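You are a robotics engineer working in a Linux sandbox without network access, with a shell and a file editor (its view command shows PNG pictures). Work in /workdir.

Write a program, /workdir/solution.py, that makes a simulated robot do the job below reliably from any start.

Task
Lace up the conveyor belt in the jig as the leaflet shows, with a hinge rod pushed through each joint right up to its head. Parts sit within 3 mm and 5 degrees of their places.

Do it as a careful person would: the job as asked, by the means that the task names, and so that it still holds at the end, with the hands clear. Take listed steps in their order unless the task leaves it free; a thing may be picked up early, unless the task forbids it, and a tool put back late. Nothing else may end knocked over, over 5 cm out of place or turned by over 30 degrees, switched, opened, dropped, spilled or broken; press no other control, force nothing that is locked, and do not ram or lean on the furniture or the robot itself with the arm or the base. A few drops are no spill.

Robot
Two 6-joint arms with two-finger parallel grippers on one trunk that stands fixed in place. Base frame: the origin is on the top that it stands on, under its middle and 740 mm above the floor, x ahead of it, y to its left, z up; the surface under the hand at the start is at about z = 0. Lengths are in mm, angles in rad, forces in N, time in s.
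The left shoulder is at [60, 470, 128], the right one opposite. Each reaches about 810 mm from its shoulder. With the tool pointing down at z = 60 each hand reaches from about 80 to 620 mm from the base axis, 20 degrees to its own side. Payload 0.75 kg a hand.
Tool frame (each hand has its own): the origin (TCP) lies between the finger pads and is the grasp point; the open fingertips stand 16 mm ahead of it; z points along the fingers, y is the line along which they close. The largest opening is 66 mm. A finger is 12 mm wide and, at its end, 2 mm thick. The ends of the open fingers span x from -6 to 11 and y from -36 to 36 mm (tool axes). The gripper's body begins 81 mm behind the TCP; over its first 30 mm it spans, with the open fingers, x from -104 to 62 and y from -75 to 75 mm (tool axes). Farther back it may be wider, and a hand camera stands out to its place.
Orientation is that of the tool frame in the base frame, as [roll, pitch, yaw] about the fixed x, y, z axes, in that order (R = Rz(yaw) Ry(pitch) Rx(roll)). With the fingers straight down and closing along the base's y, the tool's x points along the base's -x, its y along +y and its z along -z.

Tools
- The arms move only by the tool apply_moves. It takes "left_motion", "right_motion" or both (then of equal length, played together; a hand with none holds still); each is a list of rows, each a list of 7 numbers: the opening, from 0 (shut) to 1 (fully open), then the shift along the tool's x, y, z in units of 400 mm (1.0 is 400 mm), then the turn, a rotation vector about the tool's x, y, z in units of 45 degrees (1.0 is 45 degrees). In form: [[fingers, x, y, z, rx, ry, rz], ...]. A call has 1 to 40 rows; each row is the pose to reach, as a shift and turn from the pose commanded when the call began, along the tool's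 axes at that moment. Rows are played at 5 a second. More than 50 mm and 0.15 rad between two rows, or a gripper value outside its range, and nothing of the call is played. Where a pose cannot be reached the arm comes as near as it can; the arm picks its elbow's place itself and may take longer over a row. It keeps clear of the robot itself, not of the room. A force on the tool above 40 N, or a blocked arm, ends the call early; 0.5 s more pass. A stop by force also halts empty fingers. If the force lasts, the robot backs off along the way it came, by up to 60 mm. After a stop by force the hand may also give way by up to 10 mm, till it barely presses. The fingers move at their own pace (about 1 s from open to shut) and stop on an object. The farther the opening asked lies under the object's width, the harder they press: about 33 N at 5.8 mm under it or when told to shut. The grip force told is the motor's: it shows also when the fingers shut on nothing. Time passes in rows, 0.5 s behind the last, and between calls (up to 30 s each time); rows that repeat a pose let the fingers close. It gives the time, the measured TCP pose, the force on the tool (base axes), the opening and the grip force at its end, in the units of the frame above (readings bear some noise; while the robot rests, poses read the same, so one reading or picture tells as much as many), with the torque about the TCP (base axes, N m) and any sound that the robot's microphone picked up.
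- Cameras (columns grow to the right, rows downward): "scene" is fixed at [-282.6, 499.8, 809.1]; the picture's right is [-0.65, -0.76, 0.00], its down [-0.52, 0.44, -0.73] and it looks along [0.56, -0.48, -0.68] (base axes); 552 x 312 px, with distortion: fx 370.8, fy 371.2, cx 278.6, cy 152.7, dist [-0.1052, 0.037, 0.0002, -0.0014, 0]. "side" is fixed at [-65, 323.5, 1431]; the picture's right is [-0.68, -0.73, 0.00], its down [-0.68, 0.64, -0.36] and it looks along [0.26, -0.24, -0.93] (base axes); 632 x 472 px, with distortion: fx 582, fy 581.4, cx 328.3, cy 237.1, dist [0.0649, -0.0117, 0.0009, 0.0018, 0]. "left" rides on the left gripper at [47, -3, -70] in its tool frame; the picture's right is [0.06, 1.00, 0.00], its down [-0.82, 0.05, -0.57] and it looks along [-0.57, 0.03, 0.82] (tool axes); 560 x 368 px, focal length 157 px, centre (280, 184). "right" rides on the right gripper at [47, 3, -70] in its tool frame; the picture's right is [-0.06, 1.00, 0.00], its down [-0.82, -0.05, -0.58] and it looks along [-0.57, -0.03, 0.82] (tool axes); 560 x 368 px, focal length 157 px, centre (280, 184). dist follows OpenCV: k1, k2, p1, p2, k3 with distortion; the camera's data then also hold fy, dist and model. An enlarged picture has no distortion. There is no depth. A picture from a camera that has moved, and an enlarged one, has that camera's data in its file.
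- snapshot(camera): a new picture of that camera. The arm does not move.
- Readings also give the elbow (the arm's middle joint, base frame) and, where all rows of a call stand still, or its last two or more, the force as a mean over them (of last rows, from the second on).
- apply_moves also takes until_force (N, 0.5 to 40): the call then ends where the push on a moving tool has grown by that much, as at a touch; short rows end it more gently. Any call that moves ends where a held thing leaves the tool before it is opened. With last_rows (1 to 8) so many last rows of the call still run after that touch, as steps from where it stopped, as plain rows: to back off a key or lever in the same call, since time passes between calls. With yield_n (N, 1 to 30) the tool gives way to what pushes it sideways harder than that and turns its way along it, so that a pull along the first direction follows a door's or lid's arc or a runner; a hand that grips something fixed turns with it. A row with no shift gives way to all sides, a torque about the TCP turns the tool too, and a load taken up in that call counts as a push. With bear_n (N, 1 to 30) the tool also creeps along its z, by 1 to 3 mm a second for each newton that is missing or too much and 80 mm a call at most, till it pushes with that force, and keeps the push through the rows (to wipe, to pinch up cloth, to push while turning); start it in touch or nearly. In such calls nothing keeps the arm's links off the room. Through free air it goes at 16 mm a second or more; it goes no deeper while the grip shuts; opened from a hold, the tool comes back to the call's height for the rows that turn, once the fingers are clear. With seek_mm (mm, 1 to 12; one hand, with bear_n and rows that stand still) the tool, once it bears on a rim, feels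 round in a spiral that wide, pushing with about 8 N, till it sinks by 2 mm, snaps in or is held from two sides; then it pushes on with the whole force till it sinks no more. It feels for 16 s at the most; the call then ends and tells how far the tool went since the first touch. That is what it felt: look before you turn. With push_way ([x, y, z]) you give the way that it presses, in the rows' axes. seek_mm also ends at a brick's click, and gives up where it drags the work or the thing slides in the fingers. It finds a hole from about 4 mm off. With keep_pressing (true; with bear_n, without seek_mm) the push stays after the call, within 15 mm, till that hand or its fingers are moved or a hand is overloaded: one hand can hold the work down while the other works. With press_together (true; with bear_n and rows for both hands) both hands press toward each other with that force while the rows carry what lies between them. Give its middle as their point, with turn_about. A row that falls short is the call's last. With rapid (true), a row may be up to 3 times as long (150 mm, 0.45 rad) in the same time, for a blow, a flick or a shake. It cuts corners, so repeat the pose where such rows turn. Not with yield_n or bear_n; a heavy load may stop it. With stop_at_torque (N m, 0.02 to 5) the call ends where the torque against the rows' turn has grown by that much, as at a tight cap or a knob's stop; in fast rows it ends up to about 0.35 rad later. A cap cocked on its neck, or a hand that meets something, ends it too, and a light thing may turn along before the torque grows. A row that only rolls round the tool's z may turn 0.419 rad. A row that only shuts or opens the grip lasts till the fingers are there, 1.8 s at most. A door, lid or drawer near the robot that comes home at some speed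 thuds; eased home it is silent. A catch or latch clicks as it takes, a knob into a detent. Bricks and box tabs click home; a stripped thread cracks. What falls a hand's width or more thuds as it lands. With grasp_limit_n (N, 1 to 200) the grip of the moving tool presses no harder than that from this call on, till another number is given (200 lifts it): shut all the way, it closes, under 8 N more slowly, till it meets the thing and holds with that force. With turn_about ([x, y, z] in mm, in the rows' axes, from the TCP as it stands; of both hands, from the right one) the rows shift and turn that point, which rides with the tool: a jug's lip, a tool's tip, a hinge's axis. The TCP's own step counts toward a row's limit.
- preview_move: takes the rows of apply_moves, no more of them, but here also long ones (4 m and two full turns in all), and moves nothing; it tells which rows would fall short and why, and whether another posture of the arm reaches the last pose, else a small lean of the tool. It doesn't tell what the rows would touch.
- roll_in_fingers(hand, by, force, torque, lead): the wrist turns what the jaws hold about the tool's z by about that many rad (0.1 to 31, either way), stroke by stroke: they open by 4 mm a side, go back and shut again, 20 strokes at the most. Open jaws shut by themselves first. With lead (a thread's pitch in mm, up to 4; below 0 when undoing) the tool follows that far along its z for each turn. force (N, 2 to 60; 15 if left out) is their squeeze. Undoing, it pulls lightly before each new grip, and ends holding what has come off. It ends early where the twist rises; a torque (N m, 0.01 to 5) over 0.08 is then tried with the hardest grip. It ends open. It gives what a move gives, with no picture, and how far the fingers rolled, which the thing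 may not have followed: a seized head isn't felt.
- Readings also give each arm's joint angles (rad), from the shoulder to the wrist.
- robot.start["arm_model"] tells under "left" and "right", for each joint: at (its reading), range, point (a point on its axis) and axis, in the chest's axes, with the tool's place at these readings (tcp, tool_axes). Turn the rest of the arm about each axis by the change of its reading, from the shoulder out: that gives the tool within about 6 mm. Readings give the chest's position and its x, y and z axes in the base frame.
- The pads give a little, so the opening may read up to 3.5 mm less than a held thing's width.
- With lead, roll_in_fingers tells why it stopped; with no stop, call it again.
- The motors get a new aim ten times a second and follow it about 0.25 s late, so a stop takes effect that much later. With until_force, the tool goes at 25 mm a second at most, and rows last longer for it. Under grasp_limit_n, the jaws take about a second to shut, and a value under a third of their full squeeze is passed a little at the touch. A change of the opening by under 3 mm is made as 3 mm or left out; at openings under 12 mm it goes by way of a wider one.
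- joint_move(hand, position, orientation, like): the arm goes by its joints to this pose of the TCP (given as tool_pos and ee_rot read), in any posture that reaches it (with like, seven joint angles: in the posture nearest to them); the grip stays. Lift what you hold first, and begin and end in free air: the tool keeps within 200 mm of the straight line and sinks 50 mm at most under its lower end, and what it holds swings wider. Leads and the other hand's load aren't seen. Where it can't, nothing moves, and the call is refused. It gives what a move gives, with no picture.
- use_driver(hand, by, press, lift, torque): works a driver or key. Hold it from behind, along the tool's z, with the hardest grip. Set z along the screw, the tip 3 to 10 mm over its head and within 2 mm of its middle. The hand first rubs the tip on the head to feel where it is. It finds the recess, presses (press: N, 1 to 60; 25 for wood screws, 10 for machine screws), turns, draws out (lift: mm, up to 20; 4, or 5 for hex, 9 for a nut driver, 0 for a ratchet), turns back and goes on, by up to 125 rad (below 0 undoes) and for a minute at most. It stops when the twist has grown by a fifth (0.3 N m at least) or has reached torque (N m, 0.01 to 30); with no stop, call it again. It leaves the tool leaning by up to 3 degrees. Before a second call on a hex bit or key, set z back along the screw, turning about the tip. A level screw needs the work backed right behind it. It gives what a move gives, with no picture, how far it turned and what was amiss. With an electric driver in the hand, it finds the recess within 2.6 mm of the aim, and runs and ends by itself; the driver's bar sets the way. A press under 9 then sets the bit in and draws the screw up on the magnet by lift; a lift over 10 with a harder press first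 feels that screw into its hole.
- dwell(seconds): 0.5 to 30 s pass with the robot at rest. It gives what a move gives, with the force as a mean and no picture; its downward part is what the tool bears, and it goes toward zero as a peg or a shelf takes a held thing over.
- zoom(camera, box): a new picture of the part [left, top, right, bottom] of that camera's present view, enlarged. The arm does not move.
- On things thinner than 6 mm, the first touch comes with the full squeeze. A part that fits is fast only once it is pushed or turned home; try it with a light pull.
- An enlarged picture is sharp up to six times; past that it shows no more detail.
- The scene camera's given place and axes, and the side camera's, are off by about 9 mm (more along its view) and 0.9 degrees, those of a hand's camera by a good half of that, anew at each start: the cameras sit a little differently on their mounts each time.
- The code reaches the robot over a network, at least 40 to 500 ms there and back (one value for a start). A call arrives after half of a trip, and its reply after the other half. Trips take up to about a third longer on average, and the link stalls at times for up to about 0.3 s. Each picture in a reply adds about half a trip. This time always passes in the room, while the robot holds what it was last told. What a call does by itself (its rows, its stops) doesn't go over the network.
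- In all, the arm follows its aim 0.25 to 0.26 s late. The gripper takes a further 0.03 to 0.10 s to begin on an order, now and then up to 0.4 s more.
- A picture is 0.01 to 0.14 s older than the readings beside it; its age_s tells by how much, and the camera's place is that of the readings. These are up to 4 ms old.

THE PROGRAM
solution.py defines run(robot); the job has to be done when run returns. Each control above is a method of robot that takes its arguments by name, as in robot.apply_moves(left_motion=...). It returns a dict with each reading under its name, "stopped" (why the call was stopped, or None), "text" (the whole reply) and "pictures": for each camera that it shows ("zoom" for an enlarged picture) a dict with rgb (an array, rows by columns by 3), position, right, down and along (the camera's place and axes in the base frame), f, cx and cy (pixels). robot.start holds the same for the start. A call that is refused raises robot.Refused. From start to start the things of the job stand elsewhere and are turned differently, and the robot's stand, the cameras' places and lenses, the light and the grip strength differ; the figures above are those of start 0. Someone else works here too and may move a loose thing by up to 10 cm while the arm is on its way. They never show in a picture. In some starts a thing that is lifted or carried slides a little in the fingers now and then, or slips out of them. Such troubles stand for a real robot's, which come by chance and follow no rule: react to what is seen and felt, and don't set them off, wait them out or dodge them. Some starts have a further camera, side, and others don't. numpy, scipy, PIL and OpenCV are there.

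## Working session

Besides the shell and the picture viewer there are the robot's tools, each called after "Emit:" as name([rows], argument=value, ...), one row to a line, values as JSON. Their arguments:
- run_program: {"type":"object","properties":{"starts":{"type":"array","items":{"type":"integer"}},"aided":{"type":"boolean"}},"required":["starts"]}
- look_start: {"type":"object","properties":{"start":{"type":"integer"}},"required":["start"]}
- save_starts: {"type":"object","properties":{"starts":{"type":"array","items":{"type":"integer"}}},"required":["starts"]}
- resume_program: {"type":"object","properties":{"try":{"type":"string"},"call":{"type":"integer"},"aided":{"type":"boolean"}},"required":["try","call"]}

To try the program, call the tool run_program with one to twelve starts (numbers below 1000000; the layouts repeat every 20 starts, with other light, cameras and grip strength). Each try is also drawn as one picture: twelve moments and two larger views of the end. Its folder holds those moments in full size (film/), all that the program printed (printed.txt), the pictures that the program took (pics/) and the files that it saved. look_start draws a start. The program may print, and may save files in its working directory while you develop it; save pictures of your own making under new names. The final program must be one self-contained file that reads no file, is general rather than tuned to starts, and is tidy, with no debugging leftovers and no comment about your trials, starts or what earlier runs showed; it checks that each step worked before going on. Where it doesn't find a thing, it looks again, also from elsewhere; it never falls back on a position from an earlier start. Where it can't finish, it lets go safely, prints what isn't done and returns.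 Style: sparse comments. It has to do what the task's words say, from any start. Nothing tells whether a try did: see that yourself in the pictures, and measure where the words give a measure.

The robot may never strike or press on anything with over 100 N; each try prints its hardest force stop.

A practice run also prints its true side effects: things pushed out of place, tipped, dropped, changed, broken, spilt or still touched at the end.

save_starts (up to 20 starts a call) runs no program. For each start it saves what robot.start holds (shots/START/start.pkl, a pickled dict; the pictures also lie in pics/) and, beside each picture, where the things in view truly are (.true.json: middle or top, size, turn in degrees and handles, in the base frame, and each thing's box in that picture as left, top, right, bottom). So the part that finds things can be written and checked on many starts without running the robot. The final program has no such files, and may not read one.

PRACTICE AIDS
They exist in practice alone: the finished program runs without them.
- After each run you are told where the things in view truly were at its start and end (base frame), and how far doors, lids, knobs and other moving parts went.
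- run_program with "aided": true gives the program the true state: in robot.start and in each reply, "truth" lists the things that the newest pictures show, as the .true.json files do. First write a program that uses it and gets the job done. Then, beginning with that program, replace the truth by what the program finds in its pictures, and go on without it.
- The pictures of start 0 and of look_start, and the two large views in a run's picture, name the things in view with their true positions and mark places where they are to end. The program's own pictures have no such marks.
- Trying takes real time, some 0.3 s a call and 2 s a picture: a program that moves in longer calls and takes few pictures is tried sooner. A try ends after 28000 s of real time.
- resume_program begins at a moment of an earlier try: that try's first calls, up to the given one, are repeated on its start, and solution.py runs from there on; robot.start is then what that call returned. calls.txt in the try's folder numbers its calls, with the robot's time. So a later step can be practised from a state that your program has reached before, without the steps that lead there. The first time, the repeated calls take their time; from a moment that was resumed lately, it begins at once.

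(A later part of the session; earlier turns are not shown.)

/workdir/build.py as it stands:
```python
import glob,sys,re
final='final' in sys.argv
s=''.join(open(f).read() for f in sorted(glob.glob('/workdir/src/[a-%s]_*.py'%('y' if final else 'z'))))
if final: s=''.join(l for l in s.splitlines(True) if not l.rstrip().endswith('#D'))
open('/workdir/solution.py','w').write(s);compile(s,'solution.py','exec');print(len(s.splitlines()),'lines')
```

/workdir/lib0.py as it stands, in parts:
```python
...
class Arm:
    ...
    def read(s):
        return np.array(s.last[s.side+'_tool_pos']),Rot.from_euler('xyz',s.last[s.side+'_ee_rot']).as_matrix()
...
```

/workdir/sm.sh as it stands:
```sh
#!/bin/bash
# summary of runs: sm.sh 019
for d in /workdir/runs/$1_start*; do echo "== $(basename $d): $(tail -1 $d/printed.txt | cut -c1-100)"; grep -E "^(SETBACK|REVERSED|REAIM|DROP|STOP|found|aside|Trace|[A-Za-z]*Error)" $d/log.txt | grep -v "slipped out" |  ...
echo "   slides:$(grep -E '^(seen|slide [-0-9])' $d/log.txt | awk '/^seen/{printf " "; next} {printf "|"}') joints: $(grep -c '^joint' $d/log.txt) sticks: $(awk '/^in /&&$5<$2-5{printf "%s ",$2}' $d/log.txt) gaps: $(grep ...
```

Emit:
run_program(starts=[149,151,152,153,154,155,156,157,158,159,160,161])

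```text
start 149: the program ran to its end; ended at 672 s after 381 calls; force stops 0; side effects: none; picture: runs/044_start149/film.png
truly, at the start (base frame, mm): flight module middle [272.0, 400.0, 26.0], turned 144.0 degrees; hinge rod middle [153.0, -338.0, 25.0], turned 26.0 degrees; flat belt module middle [99.0, 128.0, 8.0], turned -158.0 degrees; hinge rod middle [185.0, -322.0, 25.0], turned -154.0 degrees; flat belt module middle [237.0, 179.0, 8.0], turned -94.0 degrees; hinge rod middle [217.0, -306.0, 25.0], turned -154.0 degrees; flight module middle [548.0, 154.0, 26.0], turned 55.0 degrees; hinge rod middle [248.0, -290.0, 25.0], turned -154.0 degrees; flat belt module middle [370.0, 174.0, 8.0], turned -107.0 degrees; hinge rod middle [279.0, -275.0, 25.0], turned -154.0 degrees; rod rack middle [216.0, -307.0, 13.0], turned -64.0 degrees; leaflet middle [571.0, -173.0, 133.0], turned -96.0 degrees
truly, at the end (base frame, mm): flight module middle [367.0, -44.0, 54.0], turned -90.0 degrees; hinge rod middle [235.0, -47.0, 35.0], turned -1.0 degrees; flat belt module middle [292.0, -44.0, 36.0], turned -90.0 degrees; hinge rod middle [274.0, -47.0, 35.0], turned 180.0 degrees; flat belt module middle [217.0, -44.0, 36.0], turned -90.0 degrees; hinge rod middle [311.0, -47.0, 35.0], turned 180.0 degrees; flight module middle [254.0, -44.0, 54.0], turned 90.0 degrees; hinge rod middle [348.0, -48.0, 35.0], turned 180.0 degrees; flat belt module middle [330.0, -44.0, 36.0], turned -90.0 degrees; hinge rod middle [387.0, -48.0, 36.0], turned 180.0 degrees; rod rack middle [214.0, -307.0, 13.0], turned -63.0 degrees; leaflet middle [571.0, -173.0, 133.0], turned -96.0 degrees; family tray lid middle [305.0, 745.0, 14.0], turned 0.0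 degrees
The belt is laced.

start 151: the program ran to its end; ended at 654 s after 376 calls; force stops 0; side effects: none; picture: runs/044_start151/film.png
truly, at the start (base frame, mm): flight module middle [237.0, 354.0, 26.0], turned 158.0 degrees; hinge rod middle [169.0, -266.0, 25.0], turned -9.0 degrees; flat belt module middle [72.0, 180.0, 8.0], turned 179.0 degrees; hinge rod middle [205.0, -271.0, 25.0], turned 171.0 degrees; flat belt module middle [195.0, 193.0, 8.0], turned -93.0 degrees; hinge rod middle [240.0, -277.0, 25.0], turned 171.0 degrees; flight module middle [450.0, 230.0, 26.0], turned -47.0 degrees; hinge rod middle [275.0, -282.0, 25.0], turned 171.0 degrees; flat belt module middle [318.0, 165.0, 8.0], turned -86.0 degrees; hinge rod middle [309.0, -288.0, 25.0], turned 171.0 degrees; rod rack middle [239.0, -277.0, 13.0], turned -99.0 degrees; leaflet middle [519.0, -102.0, 133.0], turned -93.0 degrees
truly, at the end (base frame, mm): flight module middle [318.0, -45.0, 54.0], turned -90.0 degrees; hinge rod middle [184.0, -47.0, 35.0], turned 0.0 degrees; flat belt module middle [166.0, -44.0, 36.0], turned 90.0 degrees; hinge rod middle [223.0, -47.0, 35.0], turned 180.0 degrees; flat belt module middle [280.0, -44.0, 36.0], turned 90.0 degrees; hinge rod middle [261.0, -47.0, 35.0], turned 180.0 degrees; flight module middle [204.0, -44.0, 54.0], turned 90.0 degrees; hinge rod middle [299.0, -48.0, 35.0], turned -180.0 degrees; flat belt module middle [242.0, -44.0, 36.0], turned -90.0 degrees; hinge rod middle [336.0, -48.0, 36.0], turned -180.0 degrees; rod rack middle [239.0, -278.0, 13.0], turned -99.0 degrees; leaflet middle [519.0, -102.0, 133.0], turned -93.0 degrees; family tray lid middle [255.0, 745.0,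 14.0], turned 0.0 degrees
Setback: the part is no longer where it was
The belt is laced.

start 152: the program ran to its end; ended at 637 s after 367 calls; force stops 0; side effects: none; picture: runs/044_start152/film.png
truly, at the start (base frame, mm): flight module middle [238.0, 381.0, 26.0], turned -41.0 degrees; hinge rod middle [247.0, -441.0, 25.0], turned -6.0 degrees; flat belt module middle [25.0, 192.0, 8.0], turned -157.0 degrees; hinge rod middle [284.0, -445.0, 25.0], turned 174.0 degrees; flat belt module middle [257.0, 185.0, 8.0], turned -96.0 degrees; hinge rod middle [318.0, -449.0, 25.0], turned 174.0 degrees; flight module middle [559.0, 216.0, 26.0], turned 142.0 degrees; hinge rod middle [353.0, -453.0, 25.0], turned 174.0 degrees; flat belt module middle [387.0, 183.0, 8.0], turned -83.0 degrees; hinge rod middle [388.0, -457.0, 25.0], turned 174.0 degrees; rod rack middle [318.0, -449.0, 13.0], turned -96.0 degrees; leaflet middle [573.0, -137.0, 133.0], turned -94.0 degrees
truly, at the end (base frame, mm): flight module middle [367.0, -44.0, 54.0], turned 90.0 degrees; hinge rod middle [234.0, -47.0, 35.0], turned 0.0 degrees; flat belt module middle [292.0, -44.0, 36.0], turned -90.0 degrees; hinge rod middle [273.0, -47.0, 35.0], turned -180.0 degrees; flat belt module middle [329.0, -44.0, 36.0], turned -90.0 degrees; hinge rod middle [311.0, -48.0, 35.0], turned 180.0 degrees; flight module middle [253.0, -44.0, 54.0], turned -90.0 degrees; hinge rod middle [349.0, -47.0, 35.0], turned 180.0 degrees; flat belt module middle [215.0, -44.0, 36.0], turned -90.0 degrees; hinge rod middle [386.0, -48.0, 36.0], turned 180.0 degrees; rod rack middle [315.0, -448.0, 13.0], turned -97.0 degrees; leaflet middle [573.0, -137.0, 133.0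], turned -94.0 degrees; family tray lid middle [305.0, 745.0, 14.0], turned 0.0 degrees
The belt is laced.

start 153: the program ran to its end; ended at 572 s after 363 calls; force stops 0; side effects: none; picture: runs/044_start153/film.png
truly, at the start (base frame, mm): flight module middle [527.0, 392.0, 26.0], turned -81.0 degrees; hinge rod middle [198.0, -225.0, 25.0], turned -14.0 degrees; flat belt module middle [86.0, 219.0, 8.0], turned 151.0 degrees; hinge rod middle [233.0, -234.0, 25.0], turned 166.0 degrees; flat belt module middle [271.0, 241.0, 8.0], turned -88.0 degrees; hinge rod middle [267.0, -243.0, 25.0], turned 166.0 degrees; flight module middle [300.0, 418.0, 26.0], turned 73.0 degrees; hinge rod middle [301.0, -252.0, 25.0], turned 166.0 degrees; flat belt module middle [394.0, 190.0, 8.0], turned 92.0 degrees; hinge rod middle [335.0, -260.0, 25.0], turned 166.0 degrees; rod rack middle [267.0, -243.0, 13.0], turned -104.0 degrees
truly, at the end (base frame, mm): flight module middle [305.0, 6.0, 54.0], turned -90.0 degrees; hinge rod middle [285.0, 3.0, 35.0], turned 0.0 degrees; flat belt module middle [380.0, 6.0, 36.0], turned 90.0 degrees; hinge rod middle [323.0, 3.0, 35.0], turned -180.0 degrees; flat belt module middle [342.0, 6.0, 36.0], turned -90.0 degrees; hinge rod middle [361.0, 3.0, 35.0], turned 180.0 degrees; flight module middle [418.0, 6.0, 54.0], turned -90.0 degrees; hinge rod middle [399.0, 3.0, 35.0], turned -180.0 degrees; flat belt module middle [267.0, 6.0, 36.0], turned 90.0 degrees; hinge rod middle [436.0, 2.0, 36.0], turned -180.0 degrees; rod rack middle [266.0, -243.0, 13.0], turned -104.0 degrees
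The belt is laced.

start 154: the program ran to its end; ended at 712 s after 380 calls; force stops 0; side effects: none; picture: runs/044_start154/film.png
truly, at the start (base frame, mm): flight module middle [241.0, 364.0, 26.0], turned 21.0 degrees; hinge rod middle [228.0, -395.0, 25.0], turned -31.0 degrees; flat belt module middle [135.0, 183.0, 8.0], turned -89.0 degrees; hinge rod middle [259.0, -413.0, 25.0], turned 149.0 degrees; flat belt module middle [220.0, 181.0, 8.0], turned -93.0 degrees; hinge rod middle [289.0, -431.0, 25.0], turned 149.0 degrees; flight module middle [498.0, 263.0, 26.0], turned 131.0 degrees; hinge rod middle [319.0, -449.0, 25.0], turned 149.0 degrees; flat belt module middle [319.0, 115.0, 8.0], turned -95.0 degrees; hinge rod middle [349.0, -467.0, 25.0], turned 149.0 degrees; rod rack middle [288.0, -431.0, 13.0], turned -121.0 degrees
truly, at the end (base frame, mm): flight module middle [367.0, -44.0, 54.0], turned -90.0 degrees; hinge rod middle [236.0, -47.0, 35.0], turned 0.0 degrees; flat belt module middle [330.0, -44.0, 36.0], turned -90.0 degrees; hinge rod middle [274.0, -47.0, 35.0], turned 180.0 degrees; flat belt module middle [292.0, -44.0, 36.0], turned -90.0 degrees; hinge rod middle [311.0, -47.0, 35.0], turned 180.0 degrees; flight module middle [255.0, -44.0, 54.0], turned 90.0 degrees; hinge rod middle [348.0, -47.0, 35.0], turned 180.0 degrees; flat belt module middle [217.0, -45.0, 36.0], turned -90.0 degrees; hinge rod middle [386.0, -48.0, 36.0], turned 180.0 degrees; rod rack middle [286.0, -431.0, 13.0], turned -120.0 degrees; family tray lid middle [305.0, 745.0, 14.0], turned 0.0 degrees
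The belt is laced.

start 155: the program ran to its end; ended at 666 s after 368 calls; force stops 0; side effects: none; picture: runs/044_start155/film.png
truly, at the start (base frame, mm): flight module middle [276.0, 372.0, 26.0], turned 175.0 degrees; hinge rod middle [288.0, -291.0, 25.0], turned -35.0 degrees; flat belt module middle [118.0, 113.0, 8.0], turned -5.0 degrees; hinge rod middle [318.0, -312.0, 25.0], turned 145.0 degrees; flat belt module middle [267.0, 138.0, 8.0], turned -84.0 degrees; hinge rod middle [347.0, -332.0, 25.0], turned 145.0 degrees; flight module middle [408.0, 346.0, 26.0], turned 94.0 degrees; hinge rod middle [375.0, -352.0, 25.0], turned 145.0 degrees; flat belt module middle [351.0, 152.0, 8.0], turned -92.0 degrees; hinge rod middle [404.0, -373.0, 25.0], turned 145.0 degrees; rod rack middle [346.0, -332.0, 13.0], turned -125.0 degrees
truly, at the end (base frame, mm): flight module middle [367.0, -44.0, 54.0], turned -91.0 degrees; hinge rod middle [309.0, -47.0, 35.0], turned -1.0 degrees; flat belt module middle [328.0, -44.0, 36.0], turned 89.0 degrees; hinge rod middle [272.0, -47.0, 35.0], turned 179.0 degrees; flat belt module middle [291.0, -44.0, 36.0], turned -91.0 degrees; hinge rod middle [234.0, -47.0, 35.0], turned 179.0 degrees; flight module middle [253.0, -44.0, 54.0], turned 89.0 degrees; hinge rod middle [386.0, -48.0, 36.0], turned 180.0 degrees; flat belt module middle [216.0, -44.0, 36.0], turned -91.0 degrees; hinge rod middle [347.0, -47.0, 35.0], turned 179.0 degrees; rod rack middle [345.0, -332.0, 13.0], turned -126.0 degrees; family tray lid middle [305.0, 745.0, 14.0], turned 0.0 degrees
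Setback: the part is no longer where it was
The belt is laced.

start 156: the program ran to its end; ended at 749 s after 377 calls; force stops 0; side effects: none; picture: runs/044_start156/film.png
truly, at the start (base frame, mm): flight module middle [295.0, 365.0, 26.0], turned 80.0 degrees; hinge rod middle [208.0, -402.0, 25.0], turned 28.0 degrees; flat belt module middle [115.0, 175.0, 8.0], turned 36.0 degrees; hinge rod middle [240.0, -384.0, 25.0], turned -152.0 degrees; flat belt module middle [269.0, 173.0, 8.0], turned -88.0 degrees; hinge rod middle [271.0, -368.0, 25.0], turned -152.0 degrees; flight module middle [493.0, 259.0, 26.0], turned 134.0 degrees; hinge rod middle [302.0, -351.0, 25.0], turned -152.0 degrees; flat belt module middle [363.0, 118.0, 8.0], turned -94.0 degrees; hinge rod middle [333.0, -335.0, 25.0], turned -152.0 degrees; rod rack middle [271.0, -369.0, 13.0], turned -62.0 degrees; family tray lid middle [305.0, 745.0, 14.0], turned 0.0 degrees; leaflet middle [582.0, -89.0, 133.0], turned -90.0 degrees
truly, at the end (base frame, mm): flight module middle [367.0, -44.0, 54.0], turned -91.0 degrees; hinge rod middle [232.0, -46.0, 35.0], turned -1.0 degrees; flat belt module middle [329.0, -44.0, 36.0], turned 89.0 degrees; hinge rod middle [271.0, -47.0, 35.0], turned 179.0 degrees; flat belt module middle [290.0, -44.0, 36.0], turned -91.0 degrees; hinge rod middle [309.0, -47.0, 35.0], turned 179.0 degrees; flight module middle [252.0, -44.0, 54.0], turned -91.0 degrees; hinge rod middle [348.0, -47.0, 35.0], turned 179.0 degrees; flat belt module middle [214.0, -44.0, 36.0], turned -91.0 degrees; hinge rod middle [386.0, -48.0, 36.0], turned 180.0 degrees; rod rack middle [265.0, -371.0, 13.0], turned -62.0 degrees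; family tray lid middle [305.0, 745.0, 14.0], turned 0.0 degrees; leaflet middle [582.0, -89.0, 133.0], turned -90.0 degrees
The belt is laced.

start 157: the program ran to its end; ended at 696 s after 372 calls; force stops 0; side effects: none; picture: runs/044_start157/film.png
truly, at the start (base frame, mm): flight module middle [208.0, 374.0, 26.0], turned -161.0 degrees; hinge rod middle [308.0, -260.0, 25.0], turned 8.0 degrees; flat belt module middle [98.0, 131.0, 8.0], turned 159.0 degrees; hinge rod middle [344.0, -255.0, 25.0], turned -172.0 degrees; flat belt module middle [288.0, 228.0, 8.0], turned -62.0 degrees; hinge rod middle [379.0, -250.0, 25.0], turned -172.0 degrees; flight module middle [614.0, 245.0, 26.0], turned -2.0 degrees; hinge rod middle [413.0, -245.0, 25.0], turned -172.0 degrees; flat belt module middle [398.0, 160.0, 8.0], turned -89.0 degrees; hinge rod middle [448.0, -240.0, 25.0], turned -172.0 degrees; rod rack middle [378.0, -251.0, 13.0], turned -82.0 degrees
truly, at the end (base frame, mm): flight module middle [417.0, 6.0, 54.0], turned 89.0 degrees; hinge rod middle [360.0, 3.0, 35.0], turned -1.0 degrees; flat belt module middle [341.0, 6.0, 36.0], turned -91.0 degrees; hinge rod middle [323.0, 3.0, 35.0], turned 179.0 degrees; flat belt module middle [379.0, 6.0, 36.0], turned -91.0 degrees; hinge rod middle [285.0, 3.0, 35.0], turned 179.0 degrees; flight module middle [304.0, 6.0, 54.0], turned 89.0 degrees; hinge rod middle [398.0, 3.0, 35.0], turned 179.0 degrees; flat belt module middle [266.0, 6.0, 36.0], turned -91.0 degrees; hinge rod middle [436.0, 2.0, 36.0], turned 180.0 degrees; rod rack middle [375.0, -251.0, 13.0], turned -82.0 degrees
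The belt is laced.

start 158: the program ran to its end; ended at 603 s after 368 calls; force stops 0; side effects: none; picture: runs/044_start158/film.png
truly, at the start (base frame, mm): flight module middle [243.0, 332.0, 26.0], turned 154.0 degrees; hinge rod middle [187.0, -353.0, 25.0], turned 14.0 degrees; flat belt module middle [139.0, 96.0, 8.0], turned -135.0 degrees; hinge rod middle [222.0, -344.0, 25.0], turned -166.0 degrees; flat belt module middle [276.0, 156.0, 8.0], turned -90.0 degrees; hinge rod middle [256.0, -335.0, 25.0], turned -166.0 degrees; flight module middle [455.0, 302.0, 26.0], turned 15.0 degrees; hinge rod middle [290.0, -327.0, 25.0], turned -166.0 degrees; flat belt module middle [367.0, 157.0, 8.0], turned 73.0 degrees; hinge rod middle [324.0, -319.0, 25.0], turned -166.0 degrees; rod rack middle [255.0, -336.0, 13.0], turned -76.0 degrees; family tray lid middle [305.0, 745.0, 14.0], turned 0.0 degrees
truly, at the end (base frame, mm): flight module middle [367.0, -44.0, 54.0], turned -90.0 degrees; hinge rod middle [233.0, -46.0, 35.0], turned -1.0 degrees; flat belt module middle [329.0, -44.0, 36.0], turned -91.0 degrees; hinge rod middle [271.0, -47.0, 35.0], turned 179.0 degrees; flat belt module middle [291.0, -44.0, 36.0], turned -91.0 degrees; hinge rod middle [310.0, -47.0, 35.0], turned 179.0 degrees; flight module middle [253.0, -44.0, 54.0], turned 89.0 degrees; hinge rod middle [348.0, -47.0, 35.0], turned 179.0 degrees; flat belt module middle [215.0, -44.0, 36.0], turned 89.0 degrees; hinge rod middle [386.0, -48.0, 36.0], turned 180.0 degrees; rod rack middle [252.0, -337.0, 13.0], turned -77.0 degrees; family tray lid middle [305.0, 745.0, 14.0], turned 0.0 degrees
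Setback: the part is no longer where it was
Setback: the part is no longer where it was
The belt is laced.

start 159: the program ran to its end; ended at 592 s after 363 calls; force stops 0; side effects: none; picture: runs/044_start159/film.png
truly, at the start (base frame, mm): flight module middle [224.0, 328.0, 26.0], turned 163.0 degrees; hinge rod middle [288.0, -353.0, 25.0], turned 38.0 degrees; flat belt module middle [126.0, 110.0, 8.0], turned 36.0 degrees; hinge rod middle [317.0, -330.0, 25.0], turned -142.0 degrees; flat belt module middle [263.0, 174.0, 8.0], turned -89.0 degrees; hinge rod middle [344.0, -309.0, 25.0], turned -142.0 degrees; flight module middle [557.0, 218.0, 26.0], turned 7.0 degrees; hinge rod middle [372.0, -287.0, 25.0], turned -142.0 degrees; flat belt module middle [379.0, 143.0, 8.0], turned -107.0 degrees; hinge rod middle [400.0, -266.0, 25.0], turned -142.0 degrees; rod rack middle [344.0, -310.0, 13.0], turned -52.0 degrees
truly, at the end (base frame, mm): flight module middle [368.0, -45.0, 54.0], turned -90.0 degrees; hinge rod middle [273.0, -48.0, 35.0], turned 0.0 degrees; flat belt module middle [330.0, -44.0, 36.0], turned 90.0 degrees; hinge rod middle [312.0, -47.0, 35.0], turned 180.0 degrees; flat belt module middle [293.0, -44.0, 36.0], turned -90.0 degrees; hinge rod middle [349.0, -49.0, 35.0], turned 180.0 degrees; flight module middle [255.0, -44.0, 54.0], turned 90.0 degrees; hinge rod middle [386.0, -48.0, 36.0], turned -180.0 degrees; flat belt module middle [217.0, -44.0, 36.0], turned -90.0 degrees; hinge rod middle [236.0, -47.0, 35.0], turned -180.0 degrees; rod rack middle [342.0, -310.0, 13.0], turned -51.0 degrees; family tray lid middle [305.0, 745.0, 14.0], turned 0.0 degrees
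The belt is laced.

start 160: the program ran to its end; ended at 596 s after 370 calls; force stops 0; side effects: none; picture: runs/044_start160/film.png
truly, at the start (base frame, mm): flight module middle [263.0, 316.0, 26.0], turned 25.0 degrees; hinge rod middle [349.0, -331.0, 25.0], turned -29.0 degrees; flat belt module middle [153.0, 104.0, 8.0], turned 46.0 degrees; hinge rod middle [381.0, -349.0, 25.0], turned 151.0 degrees; flat belt module middle [325.0, 160.0, 8.0], turned -77.0 degrees; hinge rod middle [412.0, -366.0, 25.0], turned 151.0 degrees; flight module middle [500.0, 170.0, 26.0], turned -92.0 degrees; hinge rod middle [442.0, -383.0, 25.0], turned 151.0 degrees; flat belt module middle [421.0, 208.0, 8.0], turned -93.0 degrees; hinge rod middle [473.0, -400.0, 25.0], turned 151.0 degrees; rod rack middle [411.0, -366.0, 13.0], turned -119.0 degrees; probe chart middle [634.0, -905.0, 133.0], turned -90.0 degrees
truly, at the end (base frame, mm): flight module middle [418.0, -44.0, 54.0], turned -90.0 degrees; hinge rod middle [361.0, -47.0, 35.0], turned 0.0 degrees; flat belt module middle [380.0, -44.0, 36.0], turned 90.0 degrees; hinge rod middle [323.0, -48.0, 35.0], turned 179.0 degrees; flat belt module middle [342.0, -44.0, 36.0], turned -90.0 degrees; hinge rod middle [285.0, -47.0, 35.0], turned 179.0 degrees; flight module middle [304.0, -44.0, 54.0], turned -91.0 degrees; hinge rod middle [437.0, -48.0, 36.0], turned -180.0 degrees; flat belt module middle [266.0, -44.0, 36.0], turned -91.0 degrees; hinge rod middle [398.0, -47.0, 35.0], turned 180.0 degrees; rod rack middle [407.0, -366.0, 13.0], turned -120.0 degrees; family tray lid middle [355.0, 745.0, 14.0], turned 0.0 degrees
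The belt is laced.

start 161: the program ran to its end; ended at 578 s after 352 calls; force stops 0; side effects: none; picture: runs/044_start161/film.png
truly, at the start (base frame, mm): flight module middle [295.0, 432.0, 26.0], turned -147.0 degrees; hinge rod middle [256.0, -262.0, 25.0], turned -11.0 degrees; flat belt module middle [175.0, 269.0, 8.0], turned 101.0 degrees; hinge rod middle [292.0, -269.0, 25.0], turned 169.0 degrees; flat belt module middle [267.0, 202.0, 8.0], turned -97.0 degrees; hinge rod middle [326.0, -275.0, 25.0], turned 169.0 degrees; flight module middle [450.0, 296.0, 26.0], turned 87.0 degrees; hinge rod middle [361.0, -282.0, 25.0], turned 169.0 degrees; flat belt module middle [357.0, 231.0, 8.0], turned -90.0 degrees; hinge rod middle [395.0, -288.0, 25.0], turned 169.0 degrees; rod rack middle [326.0, -276.0, 13.0], turned -101.0 degrees; family tray lid middle [305.0, 795.0, 14.0], turned 0.0 degrees; probe chart middle [584.0, -855.0, 133.0], turned -90.0 degrees; leaflet middle [568.0, -78.0, 133.0], turned -92.0 degrees
truly, at the end (base frame, mm): flight module middle [368.0, 6.0, 54.0], turned 90.0 degrees; hinge rod middle [272.0, 3.0, 35.0], turned -1.0 degrees; flat belt module middle [330.0, 6.0, 36.0], turned 90.0 degrees; hinge rod middle [235.0, 3.0, 35.0], turned 179.0 degrees; flat belt module middle [292.0, 6.0, 36.0], turned -91.0 degrees; hinge rod middle [311.0, 3.0, 35.0], turned 180.0 degrees; flight module middle [253.0, 6.0, 54.0], turned 89.0 degrees; hinge rod middle [349.0, 3.0, 35.0], turned 180.0 degrees; flat belt module middle [216.0, 6.0, 36.0], turned -91.0 degrees; hinge rod middle [386.0, 2.0, 36.0], turned 180.0 degrees; rod rack middle [325.0, -276.0, 13.0], turned -100.0 degrees
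The belt is laced.
```

```bash
cd /workdir; ./sm.sh 044 4 | grep -v "^== .*laced" | cut -c1-170; grep -E "^(head|stretch|shove)" runs/044_start159/log.txt | tr '\n' ';'
```

```text
   slides: | | | | | joints: 16 sticks:  gaps: L 0.0 L -0.2 L -0.0 L 0.0 L 0.1 -0.1 0.7 0.1 0.2 -0.2  stretch 1.6
      1 SETBACK advance (5,) the part is no longer where it was 
   slides: | | | | | joints: 13 sticks: 100 81  gaps: L 0.1 L 0.4 L 0.1 L 0.2 L -0.1 0.3 0.2 1.1 0.2 0.4 0.2  stretch 0.5
   slides: | | | | | joints: 13 sticks:  gaps: L -0.1 L -0.1 L -0.0 L -0.1 L 0.1 0.0 -0.1 0.3 -0.1 -0.1  stretch 0.4
   slides: | | | | | joints: 13 sticks:  gaps: L -0.0 L -0.1 L 0.1 L 0.2 L 0.3 -0.2 0.0 0.3 0.9 0.2 0.3  stretch 1.3
   slides: | | | | | joints: 14 sticks:  gaps: L -0.1 L -0.1 L 0.1 L 0.4 L 0.3 -0.2 -0.1 0.1 1.2 0.1 1.0 0.3  stretch -0.1
      1 SETBACK advance (5,) the part is no longer where it was 
   slides: | | | | | joints: 13 sticks:  gaps: L -0.1 L -0.1 L -0.1 L 0.1 L 0.2 0.2 0.0 0.2 0.1 -0.0  stretch -0.1
   slides: | | | | | joints: 13 sticks:  gaps: L -0.3 L 0.2 L 0.2 L 0.6 L 0.4 -0.2 0.2 1.5 0.3 0.8 0.3  stretch 0.3
   slides: | | | | | joints: 13 sticks:  gaps: L -0.1 L 0.1 L 0.1 L 0.4 L 0.5 0.0 0.2 0.1 0.9 0.0 0.4  stretch -0.9
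      2 SETBACK advance (5,) the part is no longer where it was 
   slides: | | | | | joints: 13 sticks:  gaps: L -0.1 L 0.1 L 0.1 L 0.4 L 0.4 0.1 -0.0 0.4 0.5 0.4  stretch 0.8
   slides: | | | | | joints: 13 sticks: 100  gaps: L -0.1 L -0.1 L -0.1 L 0.2 L 0.1 -0.2 0.7 0.2 0.6 0.2  stretch 4.3
   slides: | | | | | joints: 13 sticks: 100  gaps: L -0.0 L -0.0 L 0.1 L -0.0 L 0.1 -0.1 0.1 -0.1 0.7 0.4  stretch 1.5
   slides: | | | | | joints: 13 sticks:  gaps: L 0.0 L 0.2 L -0.0 L 0.2 L 0.0 -0.0 -0.1 0.4 0.5 -0.1  stretch 0.6
head 17.6 y -0.5 -0.064;head -0.1 y 0.25 -0.074;head 18.1 y 0.0 -0.063;head -0.1 y 0.25 -0.081;head 18.1 y -1.0 -0.065;head -0.1 y 0.0 -0.076;head 17.7 y -0.75 -0.066;head 0.2 y -0.75 -0.078;head 17.4 y 1.0 -0.071;head 0.1 y 1.75 -0.076;stretch 4.3;head -0.2 y -0.25 -0.072;head 0.7 y 1.0 -0.086;head 0.2 y -1.25 -0.078;head 0.6 y 0.0 -0.079;head 0.2 y 0.25 -0.079;
```

```bash
cd /workdir; python build.py final; grep -n -E "say\(|shown\(|#D|MARKS|FITS|SHOTS|LOG\b|REPLIES|desc\(|open\(|pickle" solution.py; awk 'length>120{print FILENAME":"NR": "length}' solution.py; grep -n "#" solution.py | grep -v -- "-----"; python - <<'E'
import ast,builtins,sys
src=open('/workdir/solution.py').read(); t=ast.parse(src)
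names={}
for n in ast.walk(t):
    if isinstance(n,ast.Name): names.setdefault(n.id,[0,0])[isinstance(n.ctx,ast.Load)]+=1
attrs={n.attr for n in ast.walk(t) if isinstance(n,ast.Attribute) and isinstance(n.ctx,ast.Load)}
print('stored never loaded',[k for k,(s,l) in names.items() if s and not l])
print('defs never used',[n.name for n in ast.walk(t) if isinstance(n,ast.FunctionDef) and n.name not in names and n.name not in attrs])
print('attrs stored only',{n.attr for n in ast.walk(t) if isinstance(n,ast.Attribute) and isinstance(n.ctx,ast.Store)}-attrs)
for f in ast.walk(t):
    if isinstance(f,ast.FunctionDef):
        st={n.id for n in ast.walk(f) if isinstance(n,ast.Name) and isinstance(n.ctx,ast.Store)}|{a.arg for a in f.args.args}
        ld={n.id for n in ast.walk(f) if isinstance(n,ast.Name) and isinstance(n.ctx,ast.Load)}
        if st-ld-{'_','self'}: print(f.name,st-ld-{'_','self'})
E
cp solution.py final_v3.py; rm -rf src_bak9; cp -r src src_bak9
```

```text
1563 lines
177:VERGE = box((-27, 27), (-82, -HALF_LENGTH), (0,))  # the bright strip of plate beside a module, easily taken for a rod
185:BORE = flat(-PITCH / 2, -HALF_LENGTH, THICK / 2, np.pi / 2)  # the mouth of a module's free hinge, with x along it
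1386:            if in_the_way:  # a fin may stand close by, while the fingertips may touch what the rod lies on
stored never loaded ['_']
defs never used ['run', '__init__', '__init__', '__init__', '__init__', '__init__', '__init__']
attrs stored only set()
```

Emit:
run_program(starts=[162,163,164,165,166,167,168,169,170,171,172,173])

```text
start 162: the program ran to its end; ended at 690 s after 357 calls; force stops 0; side effects: none; picture: runs/045_start162/film.png
truly, at the start (base frame, mm): flight module middle [332.0, 437.0, 26.0], turned 32.0 degrees; hinge rod middle [264.0, -263.0, 25.0], turned -11.0 degrees; flat belt module middle [108.0, 170.0, 8.0], turned 134.0 degrees; hinge rod middle [299.0, -270.0, 25.0], turned 169.0 degrees; flat belt module middle [273.0, 232.0, 8.0], turned -76.0 degrees; hinge rod middle [334.0, -277.0, 25.0], turned 169.0 degrees; flight module middle [500.0, 220.0, 26.0], turned -92.0 degrees; hinge rod middle [368.0, -284.0, 25.0], turned 169.0 degrees; flat belt module middle [393.0, 234.0, 8.0], turned -65.0 degrees; hinge rod middle [402.0, -290.0, 25.0], turned 169.0 degrees; rod rack middle [333.0, -277.0, 13.0], turned -101.0 degrees
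truly, at the end (base frame, mm): flight module middle [418.0, 6.0, 54.0], turned 90.0 degrees; hinge rod middle [284.0, 3.0, 35.0], turned -1.0 degrees; flat belt module middle [342.0, 6.0, 36.0], turned -90.0 degrees; hinge rod middle [323.0, 3.0, 35.0], turned 180.0 degrees; flat belt module middle [380.0, 6.0, 36.0], turned -90.0 degrees; hinge rod middle [361.0, 3.0, 35.0], turned 180.0 degrees; flight module middle [304.0, 6.0, 54.0], turned -91.0 degrees; hinge rod middle [399.0, 2.0, 35.0], turned -180.0 degrees; flat belt module middle [266.0, 6.0, 36.0], turned -91.0 degrees; hinge rod middle [436.0, 2.0, 36.0], turned 180.0 degrees; rod rack middle [329.0, -278.0, 13.0], turned -101.0 degrees
The belt is laced.

start 163: the program ran to its end; ended at 760 s after 397 calls; force stops 0; side effects: none; picture: runs/045_start163/film.png
truly, at the start (base frame, mm): flight module middle [350.0, 436.0, 26.0], turned -27.0 degrees; hinge rod middle [219.0, -227.0, 25.0], turned 11.0 degrees; flat belt module middle [176.0, -65.0, 8.0], turned 179.0 degrees; hinge rod middle [255.0, -219.0, 25.0], turned -169.0 degrees; flat belt module middle [319.0, 283.0, 8.0], turned -68.0 degrees; hinge rod middle [289.0, -213.0, 25.0], turned -169.0 degrees; flight module middle [508.0, 324.0, 26.0], turned -173.0 degrees; hinge rod middle [324.0, -206.0, 25.0], turned -169.0 degrees; flat belt module middle [41.0, 224.0, 8.0], turned -173.0 degrees; hinge rod middle [358.0, -199.0, 25.0], turned -169.0 degrees; rod rack middle [289.0, -213.0, 13.0], turned -79.0 degrees; probe chart middle [534.0, -805.0, 133.0], turned -90.0 degrees
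truly, at the end (base frame, mm): flight module middle [317.0, 56.0, 54.0], turned 90.0 degrees; hinge rod middle [224.0, 53.0, 35.0], turned 0.0 degrees; flat belt module middle [242.0, 56.0, 36.0], turned 90.0 degrees; hinge rod middle [262.0, 53.0, 35.0], turned 180.0 degrees; flat belt module middle [167.0, 56.0, 36.0], turned -90.0 degrees; hinge rod middle [186.0, 53.0, 35.0], turned -180.0 degrees; flight module middle [205.0, 56.0, 54.0], turned -90.0 degrees; hinge rod middle [336.0, 51.0, 36.0], turned 180.0 degrees; flat belt module middle [280.0, 56.0, 36.0], turned 90.0 degrees; hinge rod middle [299.0, 53.0, 35.0], turned -180.0 degrees; rod rack middle [288.0, -214.0, 13.0], turned -79.0 degrees
Setback: the part slipped out of the hand
The belt is laced.

start 164: the program ran to its end; ended at 625 s after 368 calls; force stops 0; side effects: none; picture: runs/045_start164/film.png
truly, at the start (base frame, mm): flight module middle [294.0, 396.0, 26.0], turned 5.0 degrees; hinge rod middle [326.0, -268.0, 25.0], turned -9.0 degrees; flat belt module middle [91.0, 56.0, 8.0], turned -87.0 degrees; hinge rod middle [362.0, -273.0, 25.0], turned 171.0 degrees; flat belt module middle [424.0, -126.0, 8.0], turned -8.0 degrees; hinge rod middle [397.0, -278.0, 25.0], turned 171.0 degrees; flight module middle [556.0, 315.0, 26.0], turned 177.0 degrees; hinge rod middle [432.0, -283.0, 25.0], turned 171.0 degrees; flat belt module middle [285.0, 256.0, 8.0], turned 167.0 degrees; hinge rod middle [466.0, -288.0, 25.0], turned 171.0 degrees; rod rack middle [396.0, -279.0, 13.0], turned -99.0 degrees
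truly, at the end (base frame, mm): flight module middle [417.0, 6.0, 54.0], turned -91.0 degrees; hinge rod middle [360.0, 3.0, 35.0], turned 0.0 degrees; flat belt module middle [342.0, 6.0, 36.0], turned 89.0 degrees; hinge rod middle [323.0, 3.0, 35.0], turned 179.0 degrees; flat belt module middle [267.0, 6.0, 36.0], turned -91.0 degrees; hinge rod middle [285.0, 3.0, 35.0], turned 179.0 degrees; flight module middle [304.0, 6.0, 54.0], turned -91.0 degrees; hinge rod middle [436.0, 2.0, 36.0], turned 180.0 degrees; flat belt module middle [379.0, 6.0, 36.0], turned 89.0 degrees; hinge rod middle [398.0, 3.0, 35.0], turned 179.0 degrees; rod rack middle [391.0, -279.0, 13.0], turned -100.0 degrees
Setback: the part is no longer where it was
The belt is laced.

start 165: the program ran to its end; ended at 613 s after 377 calls; force stops 0; side effects: none; picture: runs/045_start165/film.png
truly, at the start (base frame, mm): flight module middle [379.0, 362.0, 26.0], turned 3.0 degrees; hinge rod middle [288.0, -431.0, 25.0], turned 20.0 degrees; flat belt module middle [208.0, 236.0, 8.0], turned -81.0 degrees; hinge rod middle [322.0, -418.0, 25.0], turned -160.0 degrees; flat belt module middle [127.0, 51.0, 8.0], turned 83.0 degrees; hinge rod middle [355.0, -406.0, 25.0], turned -160.0 degrees; flight module middle [444.0, 225.0, 26.0], turned -88.0 degrees; hinge rod middle [388.0, -394.0, 25.0], turned -160.0 degrees; flat belt module middle [343.0, 165.0, 8.0], turned -73.0 degrees; hinge rod middle [421.0, -382.0, 25.0], turned -160.0 degrees; rod rack middle [355.0, -407.0, 13.0], turned -70.0 degrees; probe chart middle [584.0, -855.0, 133.0], turned -90.0 degrees
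truly, at the end (base frame, mm): flight module middle [367.0, 6.0, 54.0], turned 90.0 degrees; hinge rod middle [286.0, -431.0, 25.0], turned 20.0 degrees; flat belt module middle [329.0, 6.0, 36.0], turned -90.0 degrees; hinge rod middle [320.0, -418.0, 25.0], turned -160.0 degrees; flat belt module middle [127.0, 51.0, 8.0], turned 83.0 degrees; hinge rod middle [353.0, -406.0, 25.0], turned -160.0 degrees; flight module middle [324.0, 246.0, 26.0], turned -87.0 degrees; hinge rod middle [386.0, 2.0, 36.0], turned -180.0 degrees; flat belt module middle [290.0, 6.0, 36.0], turned -90.0 degrees; hinge rod middle [348.0, 3.0, 35.0], turned 180.0 degrees; rod rack middle [353.0, -407.0, 13.0], turned -70.0 degrees
Setback: the end of the belt cannot be made out
Setback: the end of the belt cannot be made out
Setback: the end of the belt cannot be made out
Setback: the end of the belt cannot be made out
Setback: the end of the belt cannot be made out
Setback: the end of the belt cannot be made out
Setback: the end of the belt cannot be made out
Setback: the end of the belt cannot be made out
Setback: the end of the belt cannot be made out
Setback: the end of the belt cannot be made out
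Setback: the end of the belt cannot be made out
Setback: the end of the belt cannot be made out
Setback: the end of the belt cannot be made out
Setback: the end of the belt cannot be made out
Not done: module 3, module 4, module 5, rod 3, rod 4, rod 5, the last check

start 166: the program ran to its end; ended at 724 s after 381 calls; force stops 0; side effects: none; picture: runs/045_start166/film.png
truly, at the start (base frame, mm): flight module middle [432.0, 466.0, 26.0], turned 121.0 degrees; hinge rod middle [281.0, -268.0, 25.0], turned 20.0 degrees; flat belt module middle [240.0, 263.0, 8.0], turned -89.0 degrees; hinge rod middle [315.0, -255.0, 25.0], turned -160.0 degrees; flat belt module middle [93.0, 167.0, 8.0], turned -95.0 degrees; hinge rod middle [348.0, -243.0, 25.0], turned -160.0 degrees; flight module middle [351.0, 224.0, 26.0], turned 107.0 degrees; hinge rod middle [381.0, -231.0, 25.0], turned -160.0 degrees; flat belt module middle [360.0, -76.0, 8.0], turned 173.0 degrees; hinge rod middle [414.0, -219.0, 25.0], turned -160.0 degrees; rod rack middle [347.0, -244.0, 13.0], turned -70.0 degrees; probe chart middle [634.0, -805.0, 133.0], turned -90.0 degrees
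truly, at the end (base frame, mm): flight module middle [304.0, 56.0, 54.0], turned 90.0 degrees; hinge rod middle [285.0, 53.0, 35.0], turned 0.0 degrees; flat belt module middle [342.0, 56.0, 36.0], turned -90.0 degrees; hinge rod middle [323.0, 53.0, 35.0], turned 180.0 degrees; flat belt module middle [380.0, 56.0, 36.0], turned -90.0 degrees; hinge rod middle [361.0, 52.0, 35.0], turned 180.0 degrees; flight module middle [417.0, 56.0, 54.0], turned 90.0 degrees; hinge rod middle [399.0, 53.0, 35.0], turned 180.0 degrees; flat belt module middle [265.0, 56.0, 36.0], turned 90.0 degrees; hinge rod middle [436.0, 52.0, 36.0], turned 180.0 degrees; rod rack middle [345.0, -245.0, 13.0], turned -70.0 degrees
Setback: the part slipped out of the hand
Setback: the part is no longer where it was
The belt is laced.

start 167: the program ran to its end; ended at 633 s after 380 calls; force stops 0; side effects: none; picture: runs/045_start167/film.png
truly, at the start (base frame, mm): flight module middle [241.0, 410.0, 26.0], turned 130.0 degrees; hinge rod middle [197.0, -331.0, 25.0], turned -14.0 degrees; flat belt module middle [125.0, 100.0, 8.0], turned 29.0 degrees; hinge rod middle [232.0, -340.0, 25.0], turned 166.0 degrees; flat belt module middle [303.0, 224.0, 8.0], turned -73.0 degrees; hinge rod middle [266.0, -348.0, 25.0], turned 166.0 degrees; flight module middle [550.0, 275.0, 26.0], turned -115.0 degrees; hinge rod middle [300.0, -357.0, 25.0], turned 166.0 degrees; flat belt module middle [398.0, 175.0, 8.0], turned 90.0 degrees; hinge rod middle [334.0, -365.0, 25.0], turned 166.0 degrees; rod rack middle [265.0, -349.0, 13.0], turned -104.0 degrees
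truly, at the end (base frame, mm): flight module middle [417.0, 6.0, 54.0], turned -90.0 degrees; hinge rod middle [283.0, 4.0, 35.0], turned -1.0 degrees; flat belt module middle [341.0, 6.0, 36.0], turned 89.0 degrees; hinge rod middle [322.0, 3.0, 35.0], turned 179.0 degrees; flat belt module middle [379.0, 6.0, 36.0], turned -91.0 degrees; hinge rod middle [360.0, 3.0, 35.0], turned 179.0 degrees; flight module middle [303.0, 6.0, 54.0], turned -91.0 degrees; hinge rod middle [398.0, 3.0, 35.0], turned 180.0 degrees; flat belt module middle [265.0, 6.0, 36.0], turned 89.0 degrees; hinge rod middle [436.0, 2.0, 36.0], turned 180.0 degrees; rod rack middle [261.0, -348.0, 13.0], turned -104.0 degrees
The belt is laced.

start 168: the program ran to its end; ended at 658 s after 402 calls; force stops 0; side effects: none; picture: runs/045_start168/film.png
truly, at the start (base frame, mm): flight module middle [91.0, 248.0, 26.0], turned 4.0 degrees; hinge rod middle [213.0, -327.0, 25.0], turned 15.0 degrees; flat belt module middle [103.0, 88.0, 8.0], turned -104.0 degrees; hinge rod middle [248.0, -318.0, 25.0], turned -165.0 degrees; flat belt module middle [315.0, 148.0, 8.0], turned 91.0 degrees; hinge rod middle [282.0, -309.0, 25.0], turned -165.0 degrees; flight module middle [449.0, 216.0, 26.0], turned 130.0 degrees; hinge rod middle [316.0, -300.0, 25.0], turned -165.0 degrees; flat belt module middle [310.0, 356.0, 8.0], turned -103.0 degrees; hinge rod middle [350.0, -291.0, 25.0], turned -165.0 degrees; rod rack middle [282.0, -310.0, 13.0], turned -75.0 degrees; family tray lid middle [305.0, 745.0, 14.0], turned 0.0 degrees; leaflet middle [571.0, -104.0, 133.0], turned -95.0 degrees
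truly, at the end (base frame, mm): flight module middle [367.0, -44.0, 54.0], turned -90.0 degrees; hinge rod middle [232.0, -46.0, 35.0], turned -1.0 degrees; flat belt module middle [214.0, -44.0, 36.0], turned 89.0 degrees; hinge rod middle [271.0, -48.0, 35.0], turned 179.0 degrees; flat belt module middle [329.0, -44.0, 36.0], turned 89.0 degrees; hinge rod middle [310.0, -48.0, 35.0], turned 179.0 degrees; flight module middle [252.0, -44.0, 54.0], turned 89.0 degrees; hinge rod middle [348.0, -48.0, 35.0], turned 179.0 degrees; flat belt module middle [291.0, -44.0, 36.0], turned 89.0 degrees; hinge rod middle [386.0, -49.0, 36.0], turned 180.0 degrees; rod rack middle [276.0, -311.0, 13.0], turned -75.0 degrees; family tray lid middle [305.0, 745.0, 14.0], turned 0.0 degrees; leaflet middle [571.0, -104.0, 133.0], turned -95.0 degrees
Setback: the part slipped out of the hand
The belt is laced.

start 169: the program ran to its end; ended at 818 s after 381 calls; force stops 0; side effects: none; picture: runs/045_start169/film.png
truly, at the start (base frame, mm): flight module middle [272.0, 400.0, 26.0], turned 144.0 degrees; hinge rod middle [153.0, -338.0, 25.0], turned 26.0 degrees; flat belt module middle [99.0, 128.0, 8.0], turned -158.0 degrees; hinge rod middle [185.0, -322.0, 25.0], turned -154.0 degrees; flat belt module middle [237.0, 179.0, 8.0], turned -94.0 degrees; hinge rod middle [217.0, -306.0, 25.0], turned -154.0 degrees; flight module middle [548.0, 154.0, 26.0], turned 55.0 degrees; hinge rod middle [248.0, -290.0, 25.0], turned -154.0 degrees; flat belt module middle [370.0, 174.0, 8.0], turned -107.0 degrees; hinge rod middle [279.0, -275.0, 25.0], turned -154.0 degrees; rod rack middle [216.0, -307.0, 13.0], turned -64.0 degrees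; leaflet middle [571.0, -173.0, 133.0], turned -96.0 degrees; family tray lid middle [305.0, 745.0, 14.0], turned 0.0 degrees
truly, at the end (base frame, mm): flight module middle [367.0, -44.0, 54.0], turned -90.0 degrees; hinge rod middle [236.0, -47.0, 35.0], turned 0.0 degrees; flat belt module middle [330.0, -44.0, 36.0], turned -90.0 degrees; hinge rod middle [273.0, -47.0, 35.0], turned 180.0 degrees; flat belt module middle [292.0, -44.0, 36.0], turned -90.0 degrees; hinge rod middle [311.0, -47.0, 35.0], turned 180.0 degrees; flight module middle [255.0, -44.0, 54.0], turned 90.0 degrees; hinge rod middle [348.0, -47.0, 35.0], turned 180.0 degrees; flat belt module middle [217.0, -45.0, 36.0], turned -90.0 degrees; hinge rod middle [386.0, -48.0, 36.0], turned 180.0 degrees; rod rack middle [212.0, -309.0, 13.0], turned -64.0 degrees; leaflet middle [571.0, -173.0, 133.0], turned -96.0 degrees; family tray lid middle [305.0, 745.0, 14.0], turned 0.0 degrees
Setback: the part is no longer where it was
The belt is laced.

start 170: the program ran to its end; ended at 815 s after 391 calls; force stops 0; side effects: none; picture: runs/045_start170/film.png
truly, at the start (base frame, mm): flight module middle [347.0, 328.0, 26.0], turned 20.0 degrees; hinge rod middle [247.0, -470.0, 25.0], turned 18.0 degrees; flat belt module middle [38.0, 119.0, 8.0], turned -158.0 degrees; hinge rod middle [282.0, -459.0, 25.0], turned -162.0 degrees; flat belt module middle [181.0, 142.0, 8.0], turned -92.0 degrees; hinge rod middle [315.0, -448.0, 25.0], turned -162.0 degrees; flight module middle [341.0, 180.0, 26.0], turned -89.0 degrees; hinge rod middle [348.0, -438.0, 25.0], turned -162.0 degrees; flat belt module middle [260.0, 157.0, 8.0], turned -91.0 degrees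; hinge rod middle [382.0, -427.0, 25.0], turned -162.0 degrees; rod rack middle [315.0, -449.0, 13.0], turned -72.0 degrees; leaflet middle [489.0, -75.0, 133.0], turned -90.0 degrees
truly, at the end (base frame, mm): flight module middle [267.0, -44.0, 54.0], turned 90.0 degrees; hinge rod middle [136.0, -47.0, 35.0], turned 0.0 degrees; flat belt module middle [230.0, -44.0, 36.0], turned -90.0 degrees; hinge rod middle [286.0, -48.0, 36.0], turned 180.0 degrees; flat belt module middle [192.0, -44.0, 36.0], turned -90.0 degrees; hinge rod middle [249.0, -47.0, 35.0], turned 180.0 degrees; flight module middle [155.0, -44.0, 54.0], turned -90.0 degrees; hinge rod middle [211.0, -47.0, 35.0], turned 180.0 degrees; flat belt module middle [117.0, -44.0, 36.0], turned -90.0 degrees; hinge rod middle [174.0, -47.0, 35.0], turned 180.0 degrees; rod rack middle [309.0, -450.0, 13.0], turned -74.0 degrees; leaflet middle [489.0, -75.0, 133.0], turned -90.0 degrees; family tray lid middle [205.0, 745.0, 14.0], turned 0.0 degrees
The belt is laced.

start 171: the program ran to its end; ended at 641 s after 371 calls; force stops 0; side effects: none; picture: runs/045_start171/film.png
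truly, at the start (base frame, mm): flight module middle [237.0, 354.0, 26.0], turned 158.0 degrees; hinge rod middle [169.0, -266.0, 25.0], turned -9.0 degrees; flat belt module middle [72.0, 180.0, 8.0], turned 179.0 degrees; hinge rod middle [205.0, -271.0, 25.0], turned 171.0 degrees; flat belt module middle [195.0, 193.0, 8.0], turned -93.0 degrees; hinge rod middle [240.0, -277.0, 25.0], turned 171.0 degrees; flight module middle [450.0, 230.0, 26.0], turned -47.0 degrees; hinge rod middle [275.0, -282.0, 25.0], turned 171.0 degrees; flat belt module middle [318.0, 165.0, 8.0], turned -86.0 degrees; hinge rod middle [309.0, -288.0, 25.0], turned 171.0 degrees; rod rack middle [239.0, -277.0, 13.0], turned -99.0 degrees; leaflet middle [519.0, -102.0, 133.0], turned -93.0 degrees
truly, at the end (base frame, mm): flight module middle [318.0, -44.0, 54.0], turned -90.0 degrees; hinge rod middle [186.0, -47.0, 35.0], turned 0.0 degrees; flat belt module middle [167.0, -44.0, 36.0], turned 90.0 degrees; hinge rod middle [224.0, -47.0, 35.0], turned 180.0 degrees; flat belt module middle [280.0, -44.0, 36.0], turned 90.0 degrees; hinge rod middle [261.0, -47.0, 35.0], turned 180.0 degrees; flight module middle [205.0, -44.0, 54.0], turned 90.0 degrees; hinge rod middle [299.0, -47.0, 35.0], turned -180.0 degrees; flat belt module middle [242.0, -44.0, 36.0], turned -90.0 degrees; hinge rod middle [336.0, -48.0, 36.0], turned -180.0 degrees; rod rack middle [239.0, -278.0, 13.0], turned -99.0 degrees; leaflet middle [519.0, -102.0, 133.0], turned -93.0 degrees; family tray lid middle [255.0, 745.0, 14.0], turned 0.0 degrees
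The belt is laced.

start 172: the program ran to its end; ended at 654 s after 377 calls; force stops 0; side effects: none; picture: runs/045_start172/film.png
truly, at the start (base frame, mm): flight module middle [238.0, 381.0, 26.0], turned -41.0 degrees; hinge rod middle [247.0, -441.0, 25.0], turned -6.0 degrees; flat belt module middle [25.0, 192.0, 8.0], turned -157.0 degrees; hinge rod middle [284.0, -445.0, 25.0], turned 174.0 degrees; flat belt module middle [257.0, 185.0, 8.0], turned -96.0 degrees; hinge rod middle [318.0, -449.0, 25.0], turned 174.0 degrees; flight module middle [559.0, 216.0, 26.0], turned 142.0 degrees; hinge rod middle [353.0, -453.0, 25.0], turned 174.0 degrees; flat belt module middle [387.0, 183.0, 8.0], turned -83.0 degrees; hinge rod middle [388.0, -457.0, 25.0], turned 174.0 degrees; rod rack middle [318.0, -449.0, 13.0], turned -96.0 degrees; leaflet middle [573.0, -137.0, 133.0], turned -94.0 degrees
truly, at the end (base frame, mm): flight module middle [367.0, -44.0, 54.0], turned 90.0 degrees; hinge rod middle [235.0, -47.0, 35.0], turned -1.0 degrees; flat belt module middle [217.0, -44.0, 36.0], turned 89.0 degrees; hinge rod middle [273.0, -47.0, 35.0], turned 179.0 degrees; flat belt module middle [329.0, -44.0, 36.0], turned -91.0 degrees; hinge rod middle [310.0, -47.0, 35.0], turned 179.0 degrees; flight module middle [254.0, -44.0, 54.0], turned -91.0 degrees; hinge rod middle [348.0, -47.0, 35.0], turned 179.0 degrees; flat belt module middle [292.0, -44.0, 36.0], turned -91.0 degrees; hinge rod middle [386.0, -48.0, 36.0], turned 180.0 degrees; rod rack middle [315.0, -448.0, 13.0], turned -96.0 degrees; leaflet middle [573.0, -137.0, 133.0], turned -94.0 degrees; family tray lid middle [305.0, 745.0, 14.0], turned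 0.0 degrees
The belt is laced.

start 173: the program ran to its end; ended at 706 s after 380 calls; force stops 0; side effects: none; picture: runs/045_start173/film.png
truly, at the start (base frame, mm): flight module middle [527.0, 392.0, 26.0], turned -81.0 degrees; hinge rod middle [198.0, -225.0, 25.0], turned -14.0 degrees; flat belt module middle [86.0, 219.0, 8.0], turned 151.0 degrees; hinge rod middle [233.0, -234.0, 25.0], turned 166.0 degrees; flat belt module middle [271.0, 241.0, 8.0], turned -88.0 degrees; hinge rod middle [267.0, -243.0, 25.0], turned 166.0 degrees; flight module middle [300.0, 418.0, 26.0], turned 73.0 degrees; hinge rod middle [301.0, -252.0, 25.0], turned 166.0 degrees; flat belt module middle [394.0, 190.0, 8.0], turned 92.0 degrees; hinge rod middle [335.0, -260.0, 25.0], turned 166.0 degrees; rod rack middle [267.0, -243.0, 13.0], turned -104.0 degrees
truly, at the end (base frame, mm): flight module middle [304.0, 6.0, 54.0], turned -90.0 degrees; hinge rod middle [285.0, 3.0, 35.0], turned 0.0 degrees; flat belt module middle [342.0, 6.0, 36.0], turned -90.0 degrees; hinge rod middle [323.0, 3.0, 35.0], turned 180.0 degrees; flat belt module middle [380.0, 6.0, 36.0], turned -90.0 degrees; hinge rod middle [361.0, 3.0, 35.0], turned -180.0 degrees; flight module middle [418.0, 6.0, 54.0], turned -90.0 degrees; hinge rod middle [399.0, 3.0, 35.0], turned -180.0 degrees; flat belt module middle [266.0, 6.0, 36.0], turned 90.0 degrees; hinge rod middle [436.0, 2.0, 36.0], turned -180.0 degrees; rod rack middle [263.0, -244.0, 13.0], turned -104.0 degrees
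Setback: the part is no longer where it was
The belt is laced.
```

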